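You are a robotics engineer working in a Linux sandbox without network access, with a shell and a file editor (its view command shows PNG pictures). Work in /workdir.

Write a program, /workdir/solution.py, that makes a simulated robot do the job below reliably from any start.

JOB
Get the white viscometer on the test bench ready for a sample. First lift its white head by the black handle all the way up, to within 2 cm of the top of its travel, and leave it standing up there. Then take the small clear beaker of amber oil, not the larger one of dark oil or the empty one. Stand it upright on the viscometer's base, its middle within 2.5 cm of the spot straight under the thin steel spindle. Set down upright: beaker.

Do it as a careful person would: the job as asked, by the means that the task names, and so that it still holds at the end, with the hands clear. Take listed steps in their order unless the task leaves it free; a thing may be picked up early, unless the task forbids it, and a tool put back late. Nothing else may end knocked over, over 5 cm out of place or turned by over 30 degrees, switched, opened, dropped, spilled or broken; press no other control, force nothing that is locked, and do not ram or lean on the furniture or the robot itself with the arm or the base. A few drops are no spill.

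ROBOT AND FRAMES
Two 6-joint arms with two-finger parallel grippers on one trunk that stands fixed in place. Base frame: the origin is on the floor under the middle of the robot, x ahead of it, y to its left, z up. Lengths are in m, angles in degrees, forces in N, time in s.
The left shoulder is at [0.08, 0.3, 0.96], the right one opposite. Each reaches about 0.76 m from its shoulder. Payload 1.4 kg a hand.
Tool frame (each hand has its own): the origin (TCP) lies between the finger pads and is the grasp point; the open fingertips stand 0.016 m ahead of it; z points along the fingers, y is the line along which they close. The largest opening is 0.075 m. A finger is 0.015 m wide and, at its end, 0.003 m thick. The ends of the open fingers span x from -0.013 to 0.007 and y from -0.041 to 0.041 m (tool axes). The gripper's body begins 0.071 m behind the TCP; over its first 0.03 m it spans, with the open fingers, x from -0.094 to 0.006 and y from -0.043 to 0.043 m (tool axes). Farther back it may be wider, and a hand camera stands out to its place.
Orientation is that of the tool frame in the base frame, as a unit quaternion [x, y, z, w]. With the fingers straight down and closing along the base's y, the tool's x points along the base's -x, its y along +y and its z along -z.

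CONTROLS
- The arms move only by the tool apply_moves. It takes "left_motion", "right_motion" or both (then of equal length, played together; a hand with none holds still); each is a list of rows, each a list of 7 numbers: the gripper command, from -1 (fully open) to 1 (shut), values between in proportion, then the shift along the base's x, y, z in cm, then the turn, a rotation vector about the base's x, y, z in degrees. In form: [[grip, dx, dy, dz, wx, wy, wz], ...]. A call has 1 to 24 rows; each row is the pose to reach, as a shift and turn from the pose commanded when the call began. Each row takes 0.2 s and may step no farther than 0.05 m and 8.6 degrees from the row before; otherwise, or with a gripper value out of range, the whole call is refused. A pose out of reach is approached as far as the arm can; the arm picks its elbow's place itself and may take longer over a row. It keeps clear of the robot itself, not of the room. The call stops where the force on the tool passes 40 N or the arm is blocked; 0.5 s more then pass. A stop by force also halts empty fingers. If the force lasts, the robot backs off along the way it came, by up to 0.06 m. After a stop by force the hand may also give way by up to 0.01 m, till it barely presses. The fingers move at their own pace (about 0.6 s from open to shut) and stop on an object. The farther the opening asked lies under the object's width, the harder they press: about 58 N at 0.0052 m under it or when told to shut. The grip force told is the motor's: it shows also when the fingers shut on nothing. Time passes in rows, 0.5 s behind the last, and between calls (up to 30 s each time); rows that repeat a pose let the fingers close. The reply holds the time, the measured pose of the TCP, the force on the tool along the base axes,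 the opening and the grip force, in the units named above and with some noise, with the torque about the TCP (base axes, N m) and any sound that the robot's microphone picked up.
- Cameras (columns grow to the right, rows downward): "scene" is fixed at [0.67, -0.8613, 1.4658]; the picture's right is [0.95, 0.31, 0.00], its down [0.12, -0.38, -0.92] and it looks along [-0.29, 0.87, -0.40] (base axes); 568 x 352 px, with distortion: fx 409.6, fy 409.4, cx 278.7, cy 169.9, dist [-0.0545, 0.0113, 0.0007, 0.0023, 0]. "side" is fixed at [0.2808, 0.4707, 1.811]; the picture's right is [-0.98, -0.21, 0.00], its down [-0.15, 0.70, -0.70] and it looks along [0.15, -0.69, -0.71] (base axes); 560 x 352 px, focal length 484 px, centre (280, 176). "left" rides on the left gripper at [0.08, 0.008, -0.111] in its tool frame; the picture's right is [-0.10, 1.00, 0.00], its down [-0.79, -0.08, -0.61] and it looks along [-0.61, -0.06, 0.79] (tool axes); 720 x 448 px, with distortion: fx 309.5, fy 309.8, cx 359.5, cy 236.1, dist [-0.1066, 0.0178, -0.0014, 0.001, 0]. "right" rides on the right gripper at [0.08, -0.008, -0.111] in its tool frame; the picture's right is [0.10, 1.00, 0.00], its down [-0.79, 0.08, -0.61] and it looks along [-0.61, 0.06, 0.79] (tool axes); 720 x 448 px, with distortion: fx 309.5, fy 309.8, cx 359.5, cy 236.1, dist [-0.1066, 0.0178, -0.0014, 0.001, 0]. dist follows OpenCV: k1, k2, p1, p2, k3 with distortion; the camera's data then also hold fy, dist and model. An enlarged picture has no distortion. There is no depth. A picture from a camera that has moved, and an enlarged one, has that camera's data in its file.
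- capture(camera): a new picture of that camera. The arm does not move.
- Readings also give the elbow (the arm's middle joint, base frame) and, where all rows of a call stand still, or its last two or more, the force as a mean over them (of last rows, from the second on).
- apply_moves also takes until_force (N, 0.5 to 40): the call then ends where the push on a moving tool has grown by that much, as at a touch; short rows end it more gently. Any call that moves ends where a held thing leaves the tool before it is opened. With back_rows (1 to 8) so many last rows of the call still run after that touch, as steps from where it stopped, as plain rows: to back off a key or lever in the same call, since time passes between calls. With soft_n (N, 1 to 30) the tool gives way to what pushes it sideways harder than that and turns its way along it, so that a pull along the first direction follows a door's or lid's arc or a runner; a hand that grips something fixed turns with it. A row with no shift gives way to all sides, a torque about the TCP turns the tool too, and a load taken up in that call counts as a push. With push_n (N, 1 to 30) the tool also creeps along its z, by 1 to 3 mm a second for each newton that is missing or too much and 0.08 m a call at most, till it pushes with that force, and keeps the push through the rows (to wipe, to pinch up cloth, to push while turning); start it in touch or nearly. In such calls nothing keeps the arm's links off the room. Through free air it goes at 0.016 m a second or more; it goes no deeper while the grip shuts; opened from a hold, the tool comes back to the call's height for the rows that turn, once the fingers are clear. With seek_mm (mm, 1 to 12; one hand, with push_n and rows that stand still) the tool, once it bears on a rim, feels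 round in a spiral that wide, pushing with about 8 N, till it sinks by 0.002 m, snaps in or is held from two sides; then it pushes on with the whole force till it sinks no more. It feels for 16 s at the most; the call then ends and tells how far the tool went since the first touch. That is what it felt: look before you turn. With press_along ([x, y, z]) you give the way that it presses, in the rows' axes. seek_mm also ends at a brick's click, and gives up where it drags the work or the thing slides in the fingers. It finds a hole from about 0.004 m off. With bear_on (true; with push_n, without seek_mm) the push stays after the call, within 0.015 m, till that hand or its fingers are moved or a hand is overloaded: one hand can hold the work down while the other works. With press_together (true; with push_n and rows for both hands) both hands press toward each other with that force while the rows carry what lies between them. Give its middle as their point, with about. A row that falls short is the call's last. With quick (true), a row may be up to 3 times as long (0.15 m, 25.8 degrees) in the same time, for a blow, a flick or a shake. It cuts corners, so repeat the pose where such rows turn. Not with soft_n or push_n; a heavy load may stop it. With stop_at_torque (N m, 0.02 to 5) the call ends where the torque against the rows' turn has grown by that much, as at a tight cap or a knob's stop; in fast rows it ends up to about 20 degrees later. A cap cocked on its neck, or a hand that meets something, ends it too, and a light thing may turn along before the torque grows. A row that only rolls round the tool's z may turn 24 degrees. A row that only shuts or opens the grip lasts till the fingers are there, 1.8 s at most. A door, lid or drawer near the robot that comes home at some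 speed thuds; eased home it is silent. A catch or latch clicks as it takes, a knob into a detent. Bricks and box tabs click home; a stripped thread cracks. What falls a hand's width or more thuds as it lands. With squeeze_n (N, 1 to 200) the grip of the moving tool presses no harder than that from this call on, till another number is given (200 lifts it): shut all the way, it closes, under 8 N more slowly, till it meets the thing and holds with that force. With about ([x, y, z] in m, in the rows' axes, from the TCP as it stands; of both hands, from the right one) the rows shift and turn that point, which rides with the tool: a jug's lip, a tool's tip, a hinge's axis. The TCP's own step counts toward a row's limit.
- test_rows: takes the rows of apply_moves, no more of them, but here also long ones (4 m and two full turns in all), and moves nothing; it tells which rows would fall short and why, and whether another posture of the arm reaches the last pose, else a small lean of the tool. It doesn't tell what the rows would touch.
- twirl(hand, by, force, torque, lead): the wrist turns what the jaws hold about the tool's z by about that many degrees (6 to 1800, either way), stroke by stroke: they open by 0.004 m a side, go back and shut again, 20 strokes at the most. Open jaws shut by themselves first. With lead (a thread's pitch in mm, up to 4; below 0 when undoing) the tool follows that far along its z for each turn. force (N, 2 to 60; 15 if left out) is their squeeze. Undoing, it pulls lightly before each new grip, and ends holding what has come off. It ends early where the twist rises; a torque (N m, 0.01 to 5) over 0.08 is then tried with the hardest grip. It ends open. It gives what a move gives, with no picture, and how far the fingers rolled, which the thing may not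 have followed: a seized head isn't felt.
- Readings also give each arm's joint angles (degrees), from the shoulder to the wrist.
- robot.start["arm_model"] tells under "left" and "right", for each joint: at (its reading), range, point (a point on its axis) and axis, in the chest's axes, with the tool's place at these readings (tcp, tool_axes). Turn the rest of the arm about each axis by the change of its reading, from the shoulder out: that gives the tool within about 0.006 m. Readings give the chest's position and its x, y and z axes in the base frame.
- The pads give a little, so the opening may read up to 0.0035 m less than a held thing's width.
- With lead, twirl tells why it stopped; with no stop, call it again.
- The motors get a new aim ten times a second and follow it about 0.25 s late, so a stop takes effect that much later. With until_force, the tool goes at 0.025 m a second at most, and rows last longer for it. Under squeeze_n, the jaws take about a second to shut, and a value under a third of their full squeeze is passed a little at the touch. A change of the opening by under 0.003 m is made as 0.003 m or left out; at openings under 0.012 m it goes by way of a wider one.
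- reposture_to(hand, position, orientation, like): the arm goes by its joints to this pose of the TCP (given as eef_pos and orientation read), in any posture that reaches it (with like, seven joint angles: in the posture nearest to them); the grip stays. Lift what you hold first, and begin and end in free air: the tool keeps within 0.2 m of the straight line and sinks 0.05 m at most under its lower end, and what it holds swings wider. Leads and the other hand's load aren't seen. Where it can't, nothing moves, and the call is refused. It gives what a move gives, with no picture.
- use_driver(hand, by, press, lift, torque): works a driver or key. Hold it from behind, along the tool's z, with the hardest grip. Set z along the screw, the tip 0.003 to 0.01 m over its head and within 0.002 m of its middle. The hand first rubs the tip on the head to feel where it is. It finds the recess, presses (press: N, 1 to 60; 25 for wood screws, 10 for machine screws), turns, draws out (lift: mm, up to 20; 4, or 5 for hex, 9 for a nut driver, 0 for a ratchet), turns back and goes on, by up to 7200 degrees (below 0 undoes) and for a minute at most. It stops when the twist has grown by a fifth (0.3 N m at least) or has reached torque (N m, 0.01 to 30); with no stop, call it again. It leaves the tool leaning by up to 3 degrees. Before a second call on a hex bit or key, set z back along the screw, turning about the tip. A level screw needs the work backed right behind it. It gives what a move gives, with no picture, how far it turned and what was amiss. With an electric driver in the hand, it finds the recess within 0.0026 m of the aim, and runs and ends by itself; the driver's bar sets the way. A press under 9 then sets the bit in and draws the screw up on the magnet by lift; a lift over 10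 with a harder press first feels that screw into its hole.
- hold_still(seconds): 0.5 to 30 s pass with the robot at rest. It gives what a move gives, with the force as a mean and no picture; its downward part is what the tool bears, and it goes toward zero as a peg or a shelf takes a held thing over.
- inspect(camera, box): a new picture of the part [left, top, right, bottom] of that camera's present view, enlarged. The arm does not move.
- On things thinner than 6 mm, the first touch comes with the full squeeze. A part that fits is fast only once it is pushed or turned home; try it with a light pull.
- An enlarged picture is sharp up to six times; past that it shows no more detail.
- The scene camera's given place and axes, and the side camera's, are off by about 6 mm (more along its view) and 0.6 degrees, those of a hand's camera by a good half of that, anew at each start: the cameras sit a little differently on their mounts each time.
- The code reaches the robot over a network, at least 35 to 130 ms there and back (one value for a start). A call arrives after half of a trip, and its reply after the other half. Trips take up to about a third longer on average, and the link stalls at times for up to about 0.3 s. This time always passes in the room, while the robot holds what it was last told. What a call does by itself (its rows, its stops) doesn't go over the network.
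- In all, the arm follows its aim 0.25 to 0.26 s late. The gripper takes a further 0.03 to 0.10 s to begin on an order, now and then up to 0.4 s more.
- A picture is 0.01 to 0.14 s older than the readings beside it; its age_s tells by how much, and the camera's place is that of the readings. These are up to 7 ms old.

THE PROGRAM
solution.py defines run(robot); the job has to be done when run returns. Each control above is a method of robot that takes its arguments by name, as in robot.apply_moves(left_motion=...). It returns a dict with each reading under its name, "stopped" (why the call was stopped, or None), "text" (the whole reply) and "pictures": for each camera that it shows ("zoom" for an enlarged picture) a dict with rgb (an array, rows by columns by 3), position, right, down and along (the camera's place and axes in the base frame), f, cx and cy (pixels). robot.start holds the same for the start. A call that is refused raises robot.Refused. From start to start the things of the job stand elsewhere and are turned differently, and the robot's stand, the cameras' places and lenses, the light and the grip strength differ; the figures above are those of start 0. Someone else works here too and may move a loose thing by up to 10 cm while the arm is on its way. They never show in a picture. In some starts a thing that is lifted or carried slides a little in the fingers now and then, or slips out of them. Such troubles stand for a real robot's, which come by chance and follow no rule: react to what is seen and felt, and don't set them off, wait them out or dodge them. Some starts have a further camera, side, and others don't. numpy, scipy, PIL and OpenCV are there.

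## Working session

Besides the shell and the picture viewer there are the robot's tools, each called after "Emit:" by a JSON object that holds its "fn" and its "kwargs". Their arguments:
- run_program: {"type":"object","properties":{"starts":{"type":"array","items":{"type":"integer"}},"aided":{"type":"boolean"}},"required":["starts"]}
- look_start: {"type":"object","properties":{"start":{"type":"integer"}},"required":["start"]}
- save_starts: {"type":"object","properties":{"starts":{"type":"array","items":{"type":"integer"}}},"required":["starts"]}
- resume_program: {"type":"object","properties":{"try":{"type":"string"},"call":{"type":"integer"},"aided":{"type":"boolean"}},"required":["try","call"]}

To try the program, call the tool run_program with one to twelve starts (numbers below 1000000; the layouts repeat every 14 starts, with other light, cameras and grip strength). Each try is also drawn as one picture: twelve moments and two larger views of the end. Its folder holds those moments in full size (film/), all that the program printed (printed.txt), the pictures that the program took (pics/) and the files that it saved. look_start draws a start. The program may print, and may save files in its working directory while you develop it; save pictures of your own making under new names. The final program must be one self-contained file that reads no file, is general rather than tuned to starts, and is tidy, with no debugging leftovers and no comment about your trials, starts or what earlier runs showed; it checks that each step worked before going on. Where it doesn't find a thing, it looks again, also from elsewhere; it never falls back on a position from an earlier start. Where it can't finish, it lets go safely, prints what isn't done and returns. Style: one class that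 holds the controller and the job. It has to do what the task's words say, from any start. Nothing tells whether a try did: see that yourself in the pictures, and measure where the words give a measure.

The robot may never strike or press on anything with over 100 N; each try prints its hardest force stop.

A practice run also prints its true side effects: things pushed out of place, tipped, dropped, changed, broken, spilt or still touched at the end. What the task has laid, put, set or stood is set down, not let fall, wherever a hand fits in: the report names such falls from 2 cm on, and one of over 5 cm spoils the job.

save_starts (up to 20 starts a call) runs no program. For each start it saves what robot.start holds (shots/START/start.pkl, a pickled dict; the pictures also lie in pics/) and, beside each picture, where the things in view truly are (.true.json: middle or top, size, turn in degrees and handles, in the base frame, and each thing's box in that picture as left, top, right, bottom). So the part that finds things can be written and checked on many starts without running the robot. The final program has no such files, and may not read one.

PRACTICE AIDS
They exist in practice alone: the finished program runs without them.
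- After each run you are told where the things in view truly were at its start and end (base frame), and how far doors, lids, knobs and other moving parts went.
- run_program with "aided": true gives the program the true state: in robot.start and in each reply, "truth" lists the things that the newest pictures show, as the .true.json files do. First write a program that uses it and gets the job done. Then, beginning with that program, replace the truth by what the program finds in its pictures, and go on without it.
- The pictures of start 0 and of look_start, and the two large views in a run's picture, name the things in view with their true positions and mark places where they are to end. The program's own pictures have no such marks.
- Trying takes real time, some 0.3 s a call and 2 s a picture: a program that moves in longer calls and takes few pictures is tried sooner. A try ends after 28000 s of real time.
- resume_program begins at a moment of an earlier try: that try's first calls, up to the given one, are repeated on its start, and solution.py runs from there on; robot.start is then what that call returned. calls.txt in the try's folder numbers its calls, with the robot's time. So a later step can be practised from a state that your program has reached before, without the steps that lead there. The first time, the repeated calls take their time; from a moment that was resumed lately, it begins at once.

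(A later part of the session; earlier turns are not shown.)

```bash
cd /workdir && cmp job.py solution.py && wc -l solution.py && ls runs | tail -15 && cat solution.py
```

```text
759 solution.py
018_start112
018_start113
018_start114
019_start2000
019_start2001
019_start2002
019_start2003
019_start2004
019_start2005
019_start2006
019_start2007
019_start2008
019_start2009
019_start2010
019_start2011
"""Raise the viscometer's head by its handle, then stand the beaker of amber oil under the spindle.

The hands' cameras track the marks on the viscometer's base. One estimate, refined by every picture, holds the
viscometer's place, the height of its head, each camera's seat on its mount and the errors of the joint readings.
The viscometer's frame has its origin on the base under the spindle, with x toward the column.
"""

from contextlib import suppress
from functools import partial
from types import SimpleNamespace

import cv2
import numpy as np
from scipy.optimize import least_squares
from scipy.spatial.transform import Rotation

HANDS = ("left", "right")
SIDE = {"left": 1, "right": -1}
JOINTS = [0, 1, 3, 4, 5, 6]
STIFFNESS = np.array([80, 80, 80, 12, 10, 10])
OPENING = 0.075
UP = np.array([0.0, 0.0, 1.0])
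YAW, LIFT = 3, 4

BENCH_HEIGHT = 0.86
PLATE_HEIGHT = 0.016
PLATE_CORNERS = np.array([[-0.09, -0.09], [0.16, 0.09]])
BUTTON = np.array([-0.03, -0.065, 0.009])
HANDLE = np.array([-0.072, 0.0, 0.174])
TRAVEL = 0.105

BEAKER_RADIUS = 0.033
BEAKER_LOAD = 3.5
OIL_LEVEL = 0.0585
GRIP_HEIGHT = 0.064
CARRY_TILT = 70
CLEARANCE = 0.015

# Distance before the beaker, height over its foot, tilt of the hand and tolerance, for each stage of closing in.
APPROACH = ((0.12, 0.125, 60, 0.008), (0.075, 0.074, CARRY_TILT, 0.004), (0.035, 0.067, CARRY_TILT, 0.002),
            (0.0, GRIP_HEIGHT, CARRY_TILT, 0.002))
# Place of the left hand over the bench, its azimuth and its tilt; the right hand mirrors them.
VIEWPOINTS = (((0.28, 0.17, 1.12), -30, 35), ((0.36, 0.14, 1.13), -10, 42), ((0.30, 0.30, 1.10), -10, 28),
              ((0.30, 0.12, 1.06), -50, 20), ((0.34, 0.34, 1.10), -35, 42), ((0.30, 0.36, 1.10), 20, 30))


def ring(x, y, heights, radius, count=24):
    angles = np.linspace(0, 2 * np.pi, count, endpoint=False)
    return np.array([[x + radius * np.cos(a), y + radius * np.sin(a), z] for z in heights for a in angles])


def turn(vector):
    return cv2.Rodrigues(np.array(vector, float))[0]


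def turn_between(start, end):
    return Rotation.from_matrix(end @ start.T).as_rotvec()


def heading(azimuth):
    return np.array([np.cos(azimuth), np.sin(azimuth), 0.0])


def tool_axes(azimuth, tilt, roll=0):
    """Fingers tilted from straight down toward the azimuth (radians); tilt and roll are in degrees."""
    return Rotation.from_euler("ZYZ", [azimuth, np.radians(180 - tilt), np.radians(roll)]).as_matrix()


def mark(colour, parts, anchor, surround=None):
    """A landmark: convex parts of one colour, the point they stand for, and the area that is compared."""
    return SimpleNamespace(colour=colour, parts=parts, anchor=np.array(anchor, float), surround=surround)


def plate_marks():
    """The button, the screws, and the ends of the label and of the display."""
    def strip(near, far, half, z):
        return np.array([[x, y, z] for x in (near, far) for y in (-half, half)])

    marks = [mark("green", [ring(*BUTTON[:2], (0.005, 0.0135), 0.0085)], BUTTON, ring(*BUTTON[:2], (0, 0.018), 0.016))]
    for side in (1, -1):
        for x in (-0.078, 0.148):
            y = side * 0.078
            marks.append(mark("dark", [ring(x, y, (0, 0.002), 0.0035)], (x, y, 0.001), ring(x, y, (0, 0.002), 0.008)))
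        marks.append(mark("dark", [strip(-0.0845, -0.070, 0.039, 0)], (-0.077, side * 0.035, 0),
                          ring(-0.077, side * 0.035, (0,), 0.013)))
        marks.append(mark("dark", [strip(0.061, 0.0895, 0.054, 0.0015)], (0.075, side * 0.048, 0),
                          ring(0.075, side * 0.048, (0,), 0.02)))
    return marks


def handle_mark():
    """The handle: a tube bent to a U."""
    ball = 0.0046 * np.vstack([ring(0, 0, (np.sin(e),), np.cos(e), 12) for e in np.radians(range(-90, 91, 30))])
    bend = [(0.01 - 0.01 * np.sin(a), 0.0175 + 0.01 * np.cos(a)) for a in np.radians([0, 30, 60, 90])]
    half = [(0.029, 0.0275)] + bend
    path = HANDLE + np.array([(x, y, 0) for x, y in half] + [(x, -y, 0) for x, y in half[::-1]])
    return mark("dark", [np.vstack([a + ball, b + ball]) for a, b in zip(path, path[1:])], HANDLE)


def finger_marks():
    """The open fingertips, in the tool frame."""
    sections = ((0.016, (0.0065, -0.0045), 0.0027), (-0.006, (0.007, -0.018), 0.0068))
    marks = []
    for side in (1, -1):
        y = side * OPENING / 2
        shape = [(x, y + side * out, z) for z, xs, thick in sections for x in xs for out in (0, thick)]
        marks.append(mark("fingers", [np.array(shape)], (0.003, y, 0.012), ring(0.002, y, (0.008, 0.02), 0.008)))
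    return marks


PLATE_MARKS, HANDLE_MARK, FINGER_MARKS = plate_marks(), handle_mark(), finger_marks()
OIL_BOTTOM, OIL_MIDDLE = ring(0, 0, (0.003,), 0.0293, 48), 0.031 * UP
NORMALS = np.array([heading(a)[:2] for a in np.radians(range(360))]).T


def make_view(picture):
    """A picture with its light and colour cast evened out, its colour maps and its camera's data."""
    image = picture["rgb"].astype(np.float32) + 4
    light = image.mean(axis=2)
    grey = (np.ptp(image, axis=2) < 0.25 * light) & (light >= np.median(light)) & (image.max(axis=2) < 250)
    image /= np.median(image[grey] / light[grey, None], axis=0) * np.median(light[grey])
    red, green, blue = cv2.GaussianBlur(image, (0, 0), 0.8).transpose(2, 0, 1)
    maps = {"dark": -cv2.morphologyEx(image[..., 0], cv2.MORPH_OPEN, np.ones((3, 3))),
            "green": green - np.maximum(red, blue),
            "amber": np.minimum(red - blue, 2.5 * (green - blue)) / (red + blue + 0.1),
            "light": (red + green + blue) / 3}
    return SimpleNamespace(
        maps=maps, size=np.array(light.shape[::-1]), position=np.array(picture["position"], float),
        axes=Rotation.from_matrix(np.array([picture[k] for k in ("right", "down", "along")]).T).as_matrix(),
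        focal=np.array([picture["f"], picture.get("fy", picture["f"])]),
        centre=np.array([picture["cx"], picture["cy"]]) - 0.5,
        distortion=np.array(picture.get("dist", np.zeros(5)), float))


def project(view, pose, points):
    local = (np.asarray(points) - pose[0]) @ pose[1]
    x, y = (local[..., i] / np.maximum(local[..., 2], 0.01) for i in (0, 1))
    k1, k2, p1, p2, k3 = view.distortion
    r2 = x * x + y * y
    gain = 1 + r2 * (k1 + r2 * (k2 + r2 * k3))
    bent = [x * gain + 2 * p1 * x * y + p2 * (r2 + 2 * x * x), y * gain + 2 * p2 * x * y + p1 * (r2 + 2 * y * y)]
    return np.stack(bent, axis=-1) * view.focal + view.centre


def paint(outlines, corner, size):
    """How much of each pixel of a window the convex hulls of the outlines cover."""
    canvas = np.zeros(size[::-1] * 4, np.uint8)
    for outline in outlines:
        points = np.clip((outline - corner + 0.5) * 4 - 0.5, -1e4, 1e4) * 16
        cv2.fillConvexPoly(canvas, cv2.convexHull(points.round().astype(np.int32)), 255, shift=4)
    return cv2.resize(canvas, tuple(size), interpolation=cv2.INTER_AREA).astype(np.float32) / 255


def match_mark(view, landmark, to_pixels, reach):
    """The best correlation of a landmark within reach of where it is expected, and its anchor's pixel there."""
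    anchor = to_pixels(landmark.anchor)
    if np.any(anchor < 3) or np.any(anchor > view.size - 4):
        return 0, anchor
    outlines = [to_pixels(part) for part in landmark.parts]
    area = outlines if landmark.surround is None else [to_pixels(landmark.surround)]
    low = np.maximum(np.floor(np.vstack(area).min(axis=0)).astype(int) - 4, 0)
    high = np.minimum(np.ceil(np.vstack(area).max(axis=0)).astype(int) + 5, view.size)
    margin = 7 if landmark.surround is None else 3
    mask = cv2.dilate((paint(area, low, high - low) > 0).astype(np.float32), np.ones((margin, margin)))
    template = cv2.GaussianBlur(paint(outlines, low, high - low), (0, 0), 0.8)
    if template[mask > 0].std() < 0.02:
        return 0, anchor
    padded = np.pad(view.maps[landmark.colour], reach, mode="edge")
    window = padded[low[1]:high[1] + 2 * reach, low[0]:high[0] + 2 * reach]
    score = np.nan_to_num(cv2.matchTemplate(window, template, cv2.TM_CCOEFF_NORMED, mask=mask), posinf=0, neginf=0)
    row, column = np.unravel_index(score.argmax(), score.shape)
    if min(row, column) == 0 or max(row, column) == 2 * reach:
        return 0, anchor
    peaks = (score[row, column - 1:column + 2], score[row - 1:row + 2, column])
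    fraction = [(a - c) / (2 * (a - 2 * b + c) - 1e-9) for a, b, c in peaks]
    return score[row, column], anchor + [column - reach, row - reach] + fraction


def patches(mask, least, most):
    """The outlines of the patches of a mask whose area lies in a range, largest first."""
    mask = cv2.morphologyEx(mask.astype(np.uint8), cv2.MORPH_OPEN, np.ones((3, 3)))
    outlines = cv2.findContours(mask, cv2.RETR_EXTERNAL, cv2.CHAIN_APPROX_NONE)[0]
    outlines = sorted(outlines, key=cv2.contourArea, reverse=True)
    return [outline[:, 0] for outline in outlines if least < cv2.contourArea(outline) < most]


def grow(mask, pixels):
    return cv2.dilate(mask.astype(np.uint8), np.ones((2 * pixels + 1,) * 2)) > 0


def oil_shape(foot, lean=np.zeros(3)):
    """Points round the oil's bottom and round its surface, which stays level in a leaning beaker."""
    bottom, axis = OIL_BOTTOM @ turn(lean).T, turn(lean)[:, 2]
    return foot + np.vstack([bottom, bottom + np.outer(OIL_LEVEL - bottom[:, 2] / axis[2], axis)])


def fit_oil(to_pixels, edge, foot, height, spread, leeway=0.001):
    """The beaker's foot and lean that fit points on the oil's edge, with its lowest point near a given height."""
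    along = edge[::len(edge) // 150 + 1] @ NORMALS + 1

    def misfit(pose, slack):
        outline = to_pixels(oil_shape(pose[:3], np.r_[pose[3:], 0]))
        outside = (along - (outline @ NORMALS).max(axis=0)).max(axis=1)
        damped = np.sign(outside) * slack * np.sqrt(np.log1p((outside / slack) ** 2))
        lowest = pose[2] - BEAKER_RADIUS * np.linalg.norm(pose[3:])
        return np.r_[damped * np.sqrt(8 / len(along)), (lowest - height) / spread, pose[3:] / leeway]

    pose = np.r_[foot, 0, 0]
    for slack in (5, 1.5):
        pose = least_squares(misfit, pose, args=(slack,), x_scale=[0.01] * 3 + [leeway] * 2, max_nfev=30).x
    return pose[:3], np.r_[pose[3:], 0]


def rate_oil(view, amber, hidden, outline):
    """How well an outline holds oil: the amber share inside it, less that of a band around it."""
    inside = paint([outline], np.zeros(2), view.size) > 0.5
    shown = inside & ~hidden
    if shown.sum() < max(200, 0.6 * cv2.contourArea(cv2.convexHull(outline.astype(np.float32)))):
        return 0
    if not 0.06 < np.median(view.maps["amber"][shown]) < 0.36:
        return 0
    band = grow(inside, int(0.1 * np.sqrt(inside.sum())) + 3) & ~grow(inside, 2)
    return amber[shown].mean() - amber[band].mean()


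class ViscometerJob:
    def __init__(self, robot):
        self.robot = robot
        self.reading = robot.start
        self.model = robot.start["arm_model"]
        self.chest = np.array(robot.start["chest position"])
        self.grip = {hand: -1.0 for hand in HANDS}
        self.command = {hand: self.read_pose(hand) for hand in HANDS}
        self.backdrop = {hand: np.float32(0.5) for hand in HANDS}
        self.handle_known = False
        self.beaker = None
        self.lean = np.zeros(3)
        self.hold = None
        spreads = {"viscometer": [0.3, 0.3, 0.01, 0.5, 0.004]}
        for hand in HANDS:
            spreads[hand + " mount"] = [0.006] * 3 + [0.004] * 3
            spreads[hand + " joints"] = np.radians([0.8, 0.8, 1.0, 2.5, 2.5, 3.0])
        ends = np.cumsum([len(spread) for spread in spreads.values()])
        self.slot = {name: np.arange(end - len(spread), end) for (name, spread), end in zip(spreads.items(), ends)}
        self.state = np.zeros(ends[-1])
        self.state[:3] = 0.6, 0, BENCH_HEIGHT + PLATE_HEIGHT
        self.covariance = np.diag(np.concatenate(list(spreads.values())) ** 2)

    # Kinematics

    def chain(self, hand, angles):
        """The tool's position and axes at these joint angles, and the Jacobian (turn, then shift)."""
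        model = self.model[hand]
        rotation, shift, axes, points = np.eye(3), self.chest, [], []
        for joint, angle in zip(JOINTS, angles):
            axis, point = np.array(model["axis"][joint]), np.array(model["point"][joint])
            axes.append(rotation @ axis)
            points.append(rotation @ point + shift)
            rotation = rotation @ turn(axis * (angle - np.radians(model["at"][joint])))
            shift = points[-1] - rotation @ point
        position = rotation @ model["tcp"] + shift
        jacobian = np.hstack([axes, np.cross(axes, position - np.array(points))]).T
        return position, rotation @ np.array(model["tool_axes"]).T, jacobian

    def solve_arm(self, hand, position, axes):
        """The joint angles for a pose, their Jacobian, and the elbow's bend in degrees (0 if out of reach)."""
        low, high = np.radians(np.array(self.model[hand]["range"])[JOINTS]).T + [[0.03], [-0.03]]
        angles = np.radians([0, 20, 90, 0, 90, 0])
        angles[0] = self.bearing(hand, position) * self.model[hand]["axis"][0][2]
        for _ in range(40):
            at, facing, jacobian = self.chain(hand, angles)
            miss = np.r_[turn_between(facing, axes), position - at]
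            if np.abs(miss).max() < 1e-4:
                break
            step = np.linalg.solve(jacobian.T @ jacobian + 1e-4 * np.eye(6), jacobian.T @ miss)
            angles = np.clip(angles + step / max(1, np.abs(step).max() / 0.4), low, high)
        bend = np.degrees(angles[2]) if np.abs(miss).max() < 1e-3 else 0
        return SimpleNamespace(angles=angles, jacobian=jacobian, bend=bend)

    def root(self, hand):
        return self.chest + self.model[hand]["point"][0]

    def bearing(self, hand, point):
        offset = point - self.root(hand)
        return np.arctan2(offset[1], offset[0])

    def distance(self, hand, point):
        return np.linalg.norm((point - self.root(hand))[:2])

    def hands_by_distance(self, point):
        return sorted(HANDS, key=lambda hand: self.distance(hand, point))

    def read_pose(self, hand):
        axes = Rotation.from_quat(self.reading[hand + "_orientation"]).as_matrix()
        return np.array(self.reading[hand + "_eef_pos"]), axes

    def read_angles(self, hand):
        return np.radians(self.reading[hand + "_joint angles"])[JOINTS]

    def read_jacobian(self, hand):
        return self.chain(hand, self.read_angles(hand))[2]

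    def true_pose(self, hand):
        position, axes = self.read_pose(hand)
        error = self.read_jacobian(hand) @ self.state[self.slot[hand + " joints"]]
        return position + error[3:], turn(error[:3]) @ axes

    def pose_to_read(self, hand, position, axes):
< truncated lines 326-486 >
...       if fit.hits and fit.surprise < 4 and yaw ** 2 <= 4 * self.covariance[YAW, YAW]:
                    guess = fit.state.copy()
                    guess[YAW] = self.state[YAW] + yaw
                    guess[:3] += self.on_viscometer(BUTTON, fit.state) - self.on_viscometer(BUTTON, guess)
                    yield guess

    def see_viscometer(self, view):
        marks = PLATE_MARKS + [HANDLE_MARK] * self.handle_known
        return any(self.track(view, marks, partial(self.viscometer_pixels, view), guess, (10, 5, 3), 0.7, 5)
                   for guess in self.viscometer_guesses(view))

    def see_handle(self, view):
        """Measures afresh how high the head stands."""
        self.handle_known = False
        if not self.see_viscometer(view):
            return False
        to_pixels = partial(self.viscometer_pixels, view)
        guesses = np.tile(self.state, (25, 1))
        guesses[:, LIFT] = np.linspace(-0.008, TRAVEL + 0.008, 25)
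        scores = [match_mark(view, HANDLE_MARK, partial(to_pixels, guess), 6)[0] for guess in guesses]
        if max(scores) > 0.8:
            self.state = guesses[np.argmax(scores)]
            self.covariance[LIFT], self.covariance[:, LIFT] = 0, 0
            self.covariance[LIFT, LIFT] = 0.01 ** 2
            self.handle_known = self.track(view, [HANDLE_MARK], to_pixels, self.state, (8, 3), 0.8, 1)
        return self.handle_known

    def support(self, point, margin=0.0):
        """The height of the base where a point lies over it or within a margin of it, else that of the bench."""
        local = self.from_spot(point)[:2]
        return self.state[2] - PLATE_HEIGHT * (np.linalg.norm(local - np.clip(local, *PLATE_CORNERS)) > margin)

    def beaker_guesses(self, view, last):
        """For each amber patch in view: its edge, where the beaker's foot would be, and a rating for outlines."""
        position, axes = self.camera_pose(view, self.state)
        hidden = (view.maps["light"] < 0.4) & (np.abs(view.maps["amber"]) < 0.06)
        cut_off = grow(np.pad(hidden[1:-1, 1:-1], 1, constant_values=True), 3)
        for threshold in (0.03, 0.055, 0.09):
            amber = (view.maps["amber"] > threshold) & ~hidden
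            for outline in patches(amber, 200, 1.5e5)[:10]:
                edge = outline[~cut_off[outline[:, 1], outline[:, 0]]]
                ray = axes @ np.r_[(outline.mean(axis=0) - view.centre) / view.focal, 1]
                foot = position + ray * view.focal[0] * np.sqrt(0.0036 / cv2.contourArea(outline)) - OIL_MIDDLE
                if last is not None:
                    expected = project(view, (position, axes), last + OIL_MIDDLE)
                    foot = last if cv2.pointPolygonTest(outline, tuple(expected), False) > 0 else foot
                if len(edge) >= 30 and abs(foot[2] - self.state[2]) < 0.2:
                    yield edge, foot, partial(rate_oil, view, amber, hidden)

    def see_beaker(self, view, within=None):
        """Looks for an amber column of the small beaker's size: anywhere, or within a distance of its last place."""
        pose = self.camera_pose(view, self.state)
        to_pixels = partial(project, view, pose)
        last = self.beaker + turn(self.lean) @ OIL_MIDDLE - OIL_MIDDLE - self.overhang() * UP if within else None
        finds = []
        for edge, foot, rate in self.beaker_guesses(view, last):
            for _ in range(2 if self.hold is None else 1):
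                floor = (self.support(foot), 0.003) if self.hold is None else (last[2], 0.02)
                foot = fit_oil(to_pixels, edge, foot, *floor)[0]
            if np.linalg.norm(foot - last) < within if within else abs(foot[2] - self.support(foot)) < 0.015:
                finds.append((rate(to_pixels(oil_shape(foot))), edge, foot, floor))
        rating, edge, foot, floor = max(finds, key=lambda find: find[0], default=(0, None, None, None))
        if rating < 0.72:
            return False
        self.beaker, self.lean = foot, np.zeros(3)
        if np.linalg.norm(foot - pose[0]) < 0.23:
            foot, lean = fit_oil(to_pixels, edge, foot, *floor, leeway=0.3)
            if np.linalg.norm(lean) > np.radians(10):
                self.beaker, self.lean = foot, lean
        return True

    def search(self, see, name):
        """Looks from one viewpoint after another till a thing is seen."""
        for place, azimuth, tilt in VIEWPOINTS:
            for hand in self.hands_by_distance(self.state[:3]):
                self.take_turn(hand)
                axes = tool_axes(np.radians(SIDE[hand] * azimuth), tilt)
                self.move(hand, np.multiply(place, (1, SIDE[hand], 1)), axes)
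                if see(self.look(hand)):
                    return
        raise RuntimeError(f"the {name} was not found")

    def inspect_viscometer(self, hand):
        """Looks at the viscometer from close by, else from elsewhere, and returns the view."""
        self.take_turn(hand)
        self.hover(hand, self.state[:3], 0.28, 0.25, 44)
        view = self.look(hand)
        if not self.see_handle(view):
            self.covariance[:4, :4] += np.diag([0.05, 0.05, 0.005, 0.1]) ** 2
            self.search(self.see_handle, "handle")
        return view

    # The head

    def head_is_up(self):
        return self.state[LIFT] > TRAVEL - 0.011

    def lift_head(self, hand, pull):
        """Takes the handle between a finger above and one below, and pulls it up against the end of its travel."""
        self.take_turn(hand)
        off_axis = self.bearing(hand, self.on_viscometer(HANDLE)) - self.state[YAW]
        axes = tool_axes(self.state[YAW] + np.clip(0.6 * off_axis, -0.3, 0.3), 85, -90 * SIDE[hand])
        self.move(hand, self.on_viscometer(HANDLE) - 0.13 * axes[:, 2] + 0.03 * UP, axes)
        self.see_viscometer(self.look(hand))
        self.set_grip(hand, 0.055)
        self.move(hand, self.on_viscometer(HANDLE) - 0.06 * axes[:, 2], axes, 0.004)
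        self.see_viscometer(self.look(hand))
        self.move(hand, self.on_viscometer(HANDLE) + 0.002 * axes[:, 2], axes, 0.003, 0.015)
        self.set_grip(hand, 0, squeeze_n=45)
        if not 0.005 < self.width(hand) < 0.014:
            raise RuntimeError("the handle is not in the fingers")
        rest = TRAVEL - self.state[LIFT]
        self.handle_known = False
        self.stroke(hand, np.interp(range(25), (6, 17, 18, 24), (0, rest + 0.02, rest + 0.02, rest - 0.002)),
                    np.interp(range(25), (0, 6, 18, 24), (0, pull, pull, 0)))

    def raise_head(self):
        hand = self.hands_by_distance(self.state[:3])[0]
        self.inspect_viscometer(hand)
        for pull in (17, 20, 23, 26):
            if self.head_is_up():
                return
            self.attempt(hand, partial(self.lift_head, hand, pull))
            self.inspect_viscometer(hand)
        if not self.head_is_up():
            raise RuntimeError("the head does not stay at the top")

    # The beaker

    def approach_pose(self, hand, before, height, tilt):
        azimuth = self.bearing(hand, self.beaker)
        before = np.clip(self.distance(hand, self.beaker) - 0.27, 0.4 * before, before)
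        grip = self.beaker + turn(self.lean) @ UP * GRIP_HEIGHT
        return grip - before * heading(azimuth) + (height - GRIP_HEIGHT) * UP, tool_axes(azimuth, tilt)

    def can_take(self, hand):
        return all(self.elbow_bend(hand, *self.approach_pose(hand, *stage[:3])) > 25 for stage in APPROACH)

    def pick_up(self, hand):
        """Closes in on the beaker by stages, with a look after each, and lifts it just clear."""
        self.take_turn(hand)
        self.hover(hand, self.beaker, 0.19, 0.19, 35)
        view = self.look(hand)
        self.see_viscometer(view)
        if not self.see_beaker(view, 0.04):
            raise RuntimeError("the beaker is not where it was")
        for before, height, tilt, tolerance in APPROACH:
            self.move(hand, *self.approach_pose(hand, before, height, tilt), tolerance, max(0.012, 0.25 * before))
            if not self.see_beaker(self.look(hand), 0.014 + 0.2 * before):
                raise RuntimeError("the beaker is not where it was")
        self.set_grip(hand, 0, squeeze_n=25)
        self.check_hold(hand)
        self.command[hand] = self.read_pose(hand)
        self.stroke(hand, np.interp(range(7), (3, 6), (0, CLEARANCE)), np.interp(range(7), (0, 3), (0, BEAKER_LOAD)))
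        self.check_hold(hand)

    def check_hold(self, hand):
        """Checks that the beaker is in the fingers, and measures where its foot hangs in the tool frame."""
        position, axes = self.true_pose(hand)
        if self.hold is not None:
            self.beaker = position + axes @ self.hold
        if self.width(hand) < 2 * BEAKER_RADIUS - 0.006 or not self.see_beaker(self.look(hand), 0.045):
            raise RuntimeError("the beaker is not in the fingers")
        self.hold = (self.beaker - position) @ axes
        if position[2] - self.beaker[2] > GRIP_HEIGHT + 0.016:
            raise RuntimeError("the beaker has slid down in the fingers")

    def placing(self, hand, goal):
        """A place at the goal or just short of it, and an azimuth, that leave the elbow as well bent as may be."""
        bearing = self.bearing(hand, goal)
        for bend in (42, 36, 30, 20):
            for short, share in ((0, 0.3), (0.004, 0.3), (0.004, 0.6), (0.007, 0.6), (0.01, 0.6), (0.012, 0.8)):
                place, azimuth = goal - short * heading(bearing), share * bearing + (1 - share) * self.state[YAW]
                if self.elbow_bend(hand, place + (GRIP_HEIGHT + CLEARANCE) * UP, tool_axes(azimuth, CARRY_TILT)) > bend:
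                    return place, azimuth
        return None

    def route(self, goal):
        """Short stages from the beaker to a goal; they enter the base from its front and never end over its edge."""
        start, end = self.from_spot(self.beaker)[:2], self.from_spot(goal)[:2]
        points = [start]

        def extend(corner):
            count = int(np.linalg.norm(corner - points[-1]) / 0.06) + 1
            points.extend(np.linspace(points[-1], corner, count + 1)[1:])

        if self.support(self.beaker) == self.state[2]:
            extend(start + 0.2 * (end - start))
        elif start[0] > -0.12:
            extend((-0.135, start[1]))
        if self.support(self.beaker) < self.support(goal):
            extend((-0.135, np.clip(start[1], -0.03, 0.03)))
            points.append(np.array([-0.06, 0]))
        extend(end)
        return self.on_viscometer(np.c_[points, np.zeros(len(points))])

    def overhang(self):
        """How far the beaker's lowest point lies under the middle of its foot."""
        return BEAKER_RADIUS * np.linalg.norm(self.lean)

    def carry_to(self, hand, point, height, axes):
        self.move(hand, np.r_[point[:2], height + self.overhang()] - axes @ self.hold, axes, 0.005, 0.01)
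        self.check_hold(hand)

    def stand_up(self, hand):
        """Takes a leaning beaker to the open bench and turns it upright, unless that would lower the hand's camera."""
        x, y, _ = self.from_spot(self.beaker)
        point = self.on_viscometer((min(x, -0.15), y, 0))
        axes = self.true_pose(hand)[1]
        self.carry_to(hand, point, self.beaker[2], axes)
        upright = turn(-self.lean) @ axes
        self.carry_to(hand, point, self.support(point) + CLEARANCE, upright if upright[2, 2] < axes[2, 2] else axes)

    def carry(self, hand):
        """Carries the beaker low and upright to the spot or, if that is out of reach, to before the viscometer."""
        placing = self.placing(hand, self.state[:3]) or self.placing(hand, self.on_viscometer((-0.17, 0, 0)))
        if placing is None:
            raise RuntimeError("the viscometer is out of reach")
        goal, last = placing
        points = self.route(goal)
        floors = [self.support(point, BEAKER_RADIUS + 0.015) for point in points]
        azimuths = np.linspace(self.bearing(hand, self.beaker), last, len(points))
        for i, (point, azimuth) in enumerate(zip(points, azimuths)):
            if self.lean.any():
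                self.stand_up(hand)
                raise RuntimeError("the beaker leaned in the fingers")
            clearance = np.interp(np.linalg.norm(self.from_spot(point)), (0.03, 0.09), (0.01, CLEARANCE))
            self.carry_to(hand, point, max(floors[max(i - 1, 0):i + 2]) + clearance, tool_axes(azimuth, CARRY_TILT))

    def set_down(self, hand):
        """Lowers the beaker onto what is under it, and takes back the command's lead till the hand is slack."""
        position, axes = self.true_pose(hand)
        foot = position + axes @ self.hold
        for gap in (max(foot[2] - self.overhang() - self.support(foot, 0.01), 0), 0):
            (position, axes), (aim, facing) = self.read_pose(hand), self.command[hand]
            self.shift(hand, position - gap * UP - aim, turn_between(facing, axes), 0.004)

    def bring_beaker(self, hand):
        self.pick_up(hand)
        self.carry(hand)

    def beaker_is_placed(self):
        return np.linalg.norm(self.from_spot(self.beaker)[:2]) < 0.02

    def place_beaker(self):
        hands = self.hands_by_distance(self.state[:3])
        self.search(self.see_beaker, "beaker of amber oil")
        for _ in range(12):
            hand = next(filter(self.can_take, hands), None)
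            if hand is None:
                raise RuntimeError("the beaker is out of reach")
            self.attempt(hand, partial(self.bring_beaker, hand))
            if not self.see_beaker(self.inspect_viscometer(hands[0])):
                self.search(self.see_beaker, "beaker of amber oil")
            if self.beaker_is_placed():
                return
        raise RuntimeError("the beaker does not get to the spot")

    # The job

    def attempt(self, hand, step):
        """Tries a step and lets go afterward, however it went."""
        try:
            step()
        except (RuntimeError, self.robot.Refused) as trouble:
            print(f"Letting go to try again: {trouble}.")
        self.let_go(hand)

    def run(self):
        undone = ["raise the head", "stand the beaker under the spindle"]
        try:
            for hand in HANDS:
                position = self.read_pose(hand)[0]
                self.move(hand, position + max(1.0 - position[2], 0) * np.array([-0.2, 0, 1]), tool_axes(0, 5), 0.03)
            self.search(self.see_viscometer, "viscometer")
            self.raise_head()
            undone = undone[1:]
            self.place_beaker()
            undone = [] if self.head_is_up() else ["keep the head up"]
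            for hand in HANDS:
                self.park(hand)
        except (RuntimeError, self.robot.Refused) as trouble:
            print(f"Stopped: {trouble}.")
        if undone:
            print(f"Not done: {'; '.join(undone)}.")
        else:
            print("Done: the head is up and the beaker stands under the spindle.")


def run(robot):
    ViscometerJob(robot).run()
```

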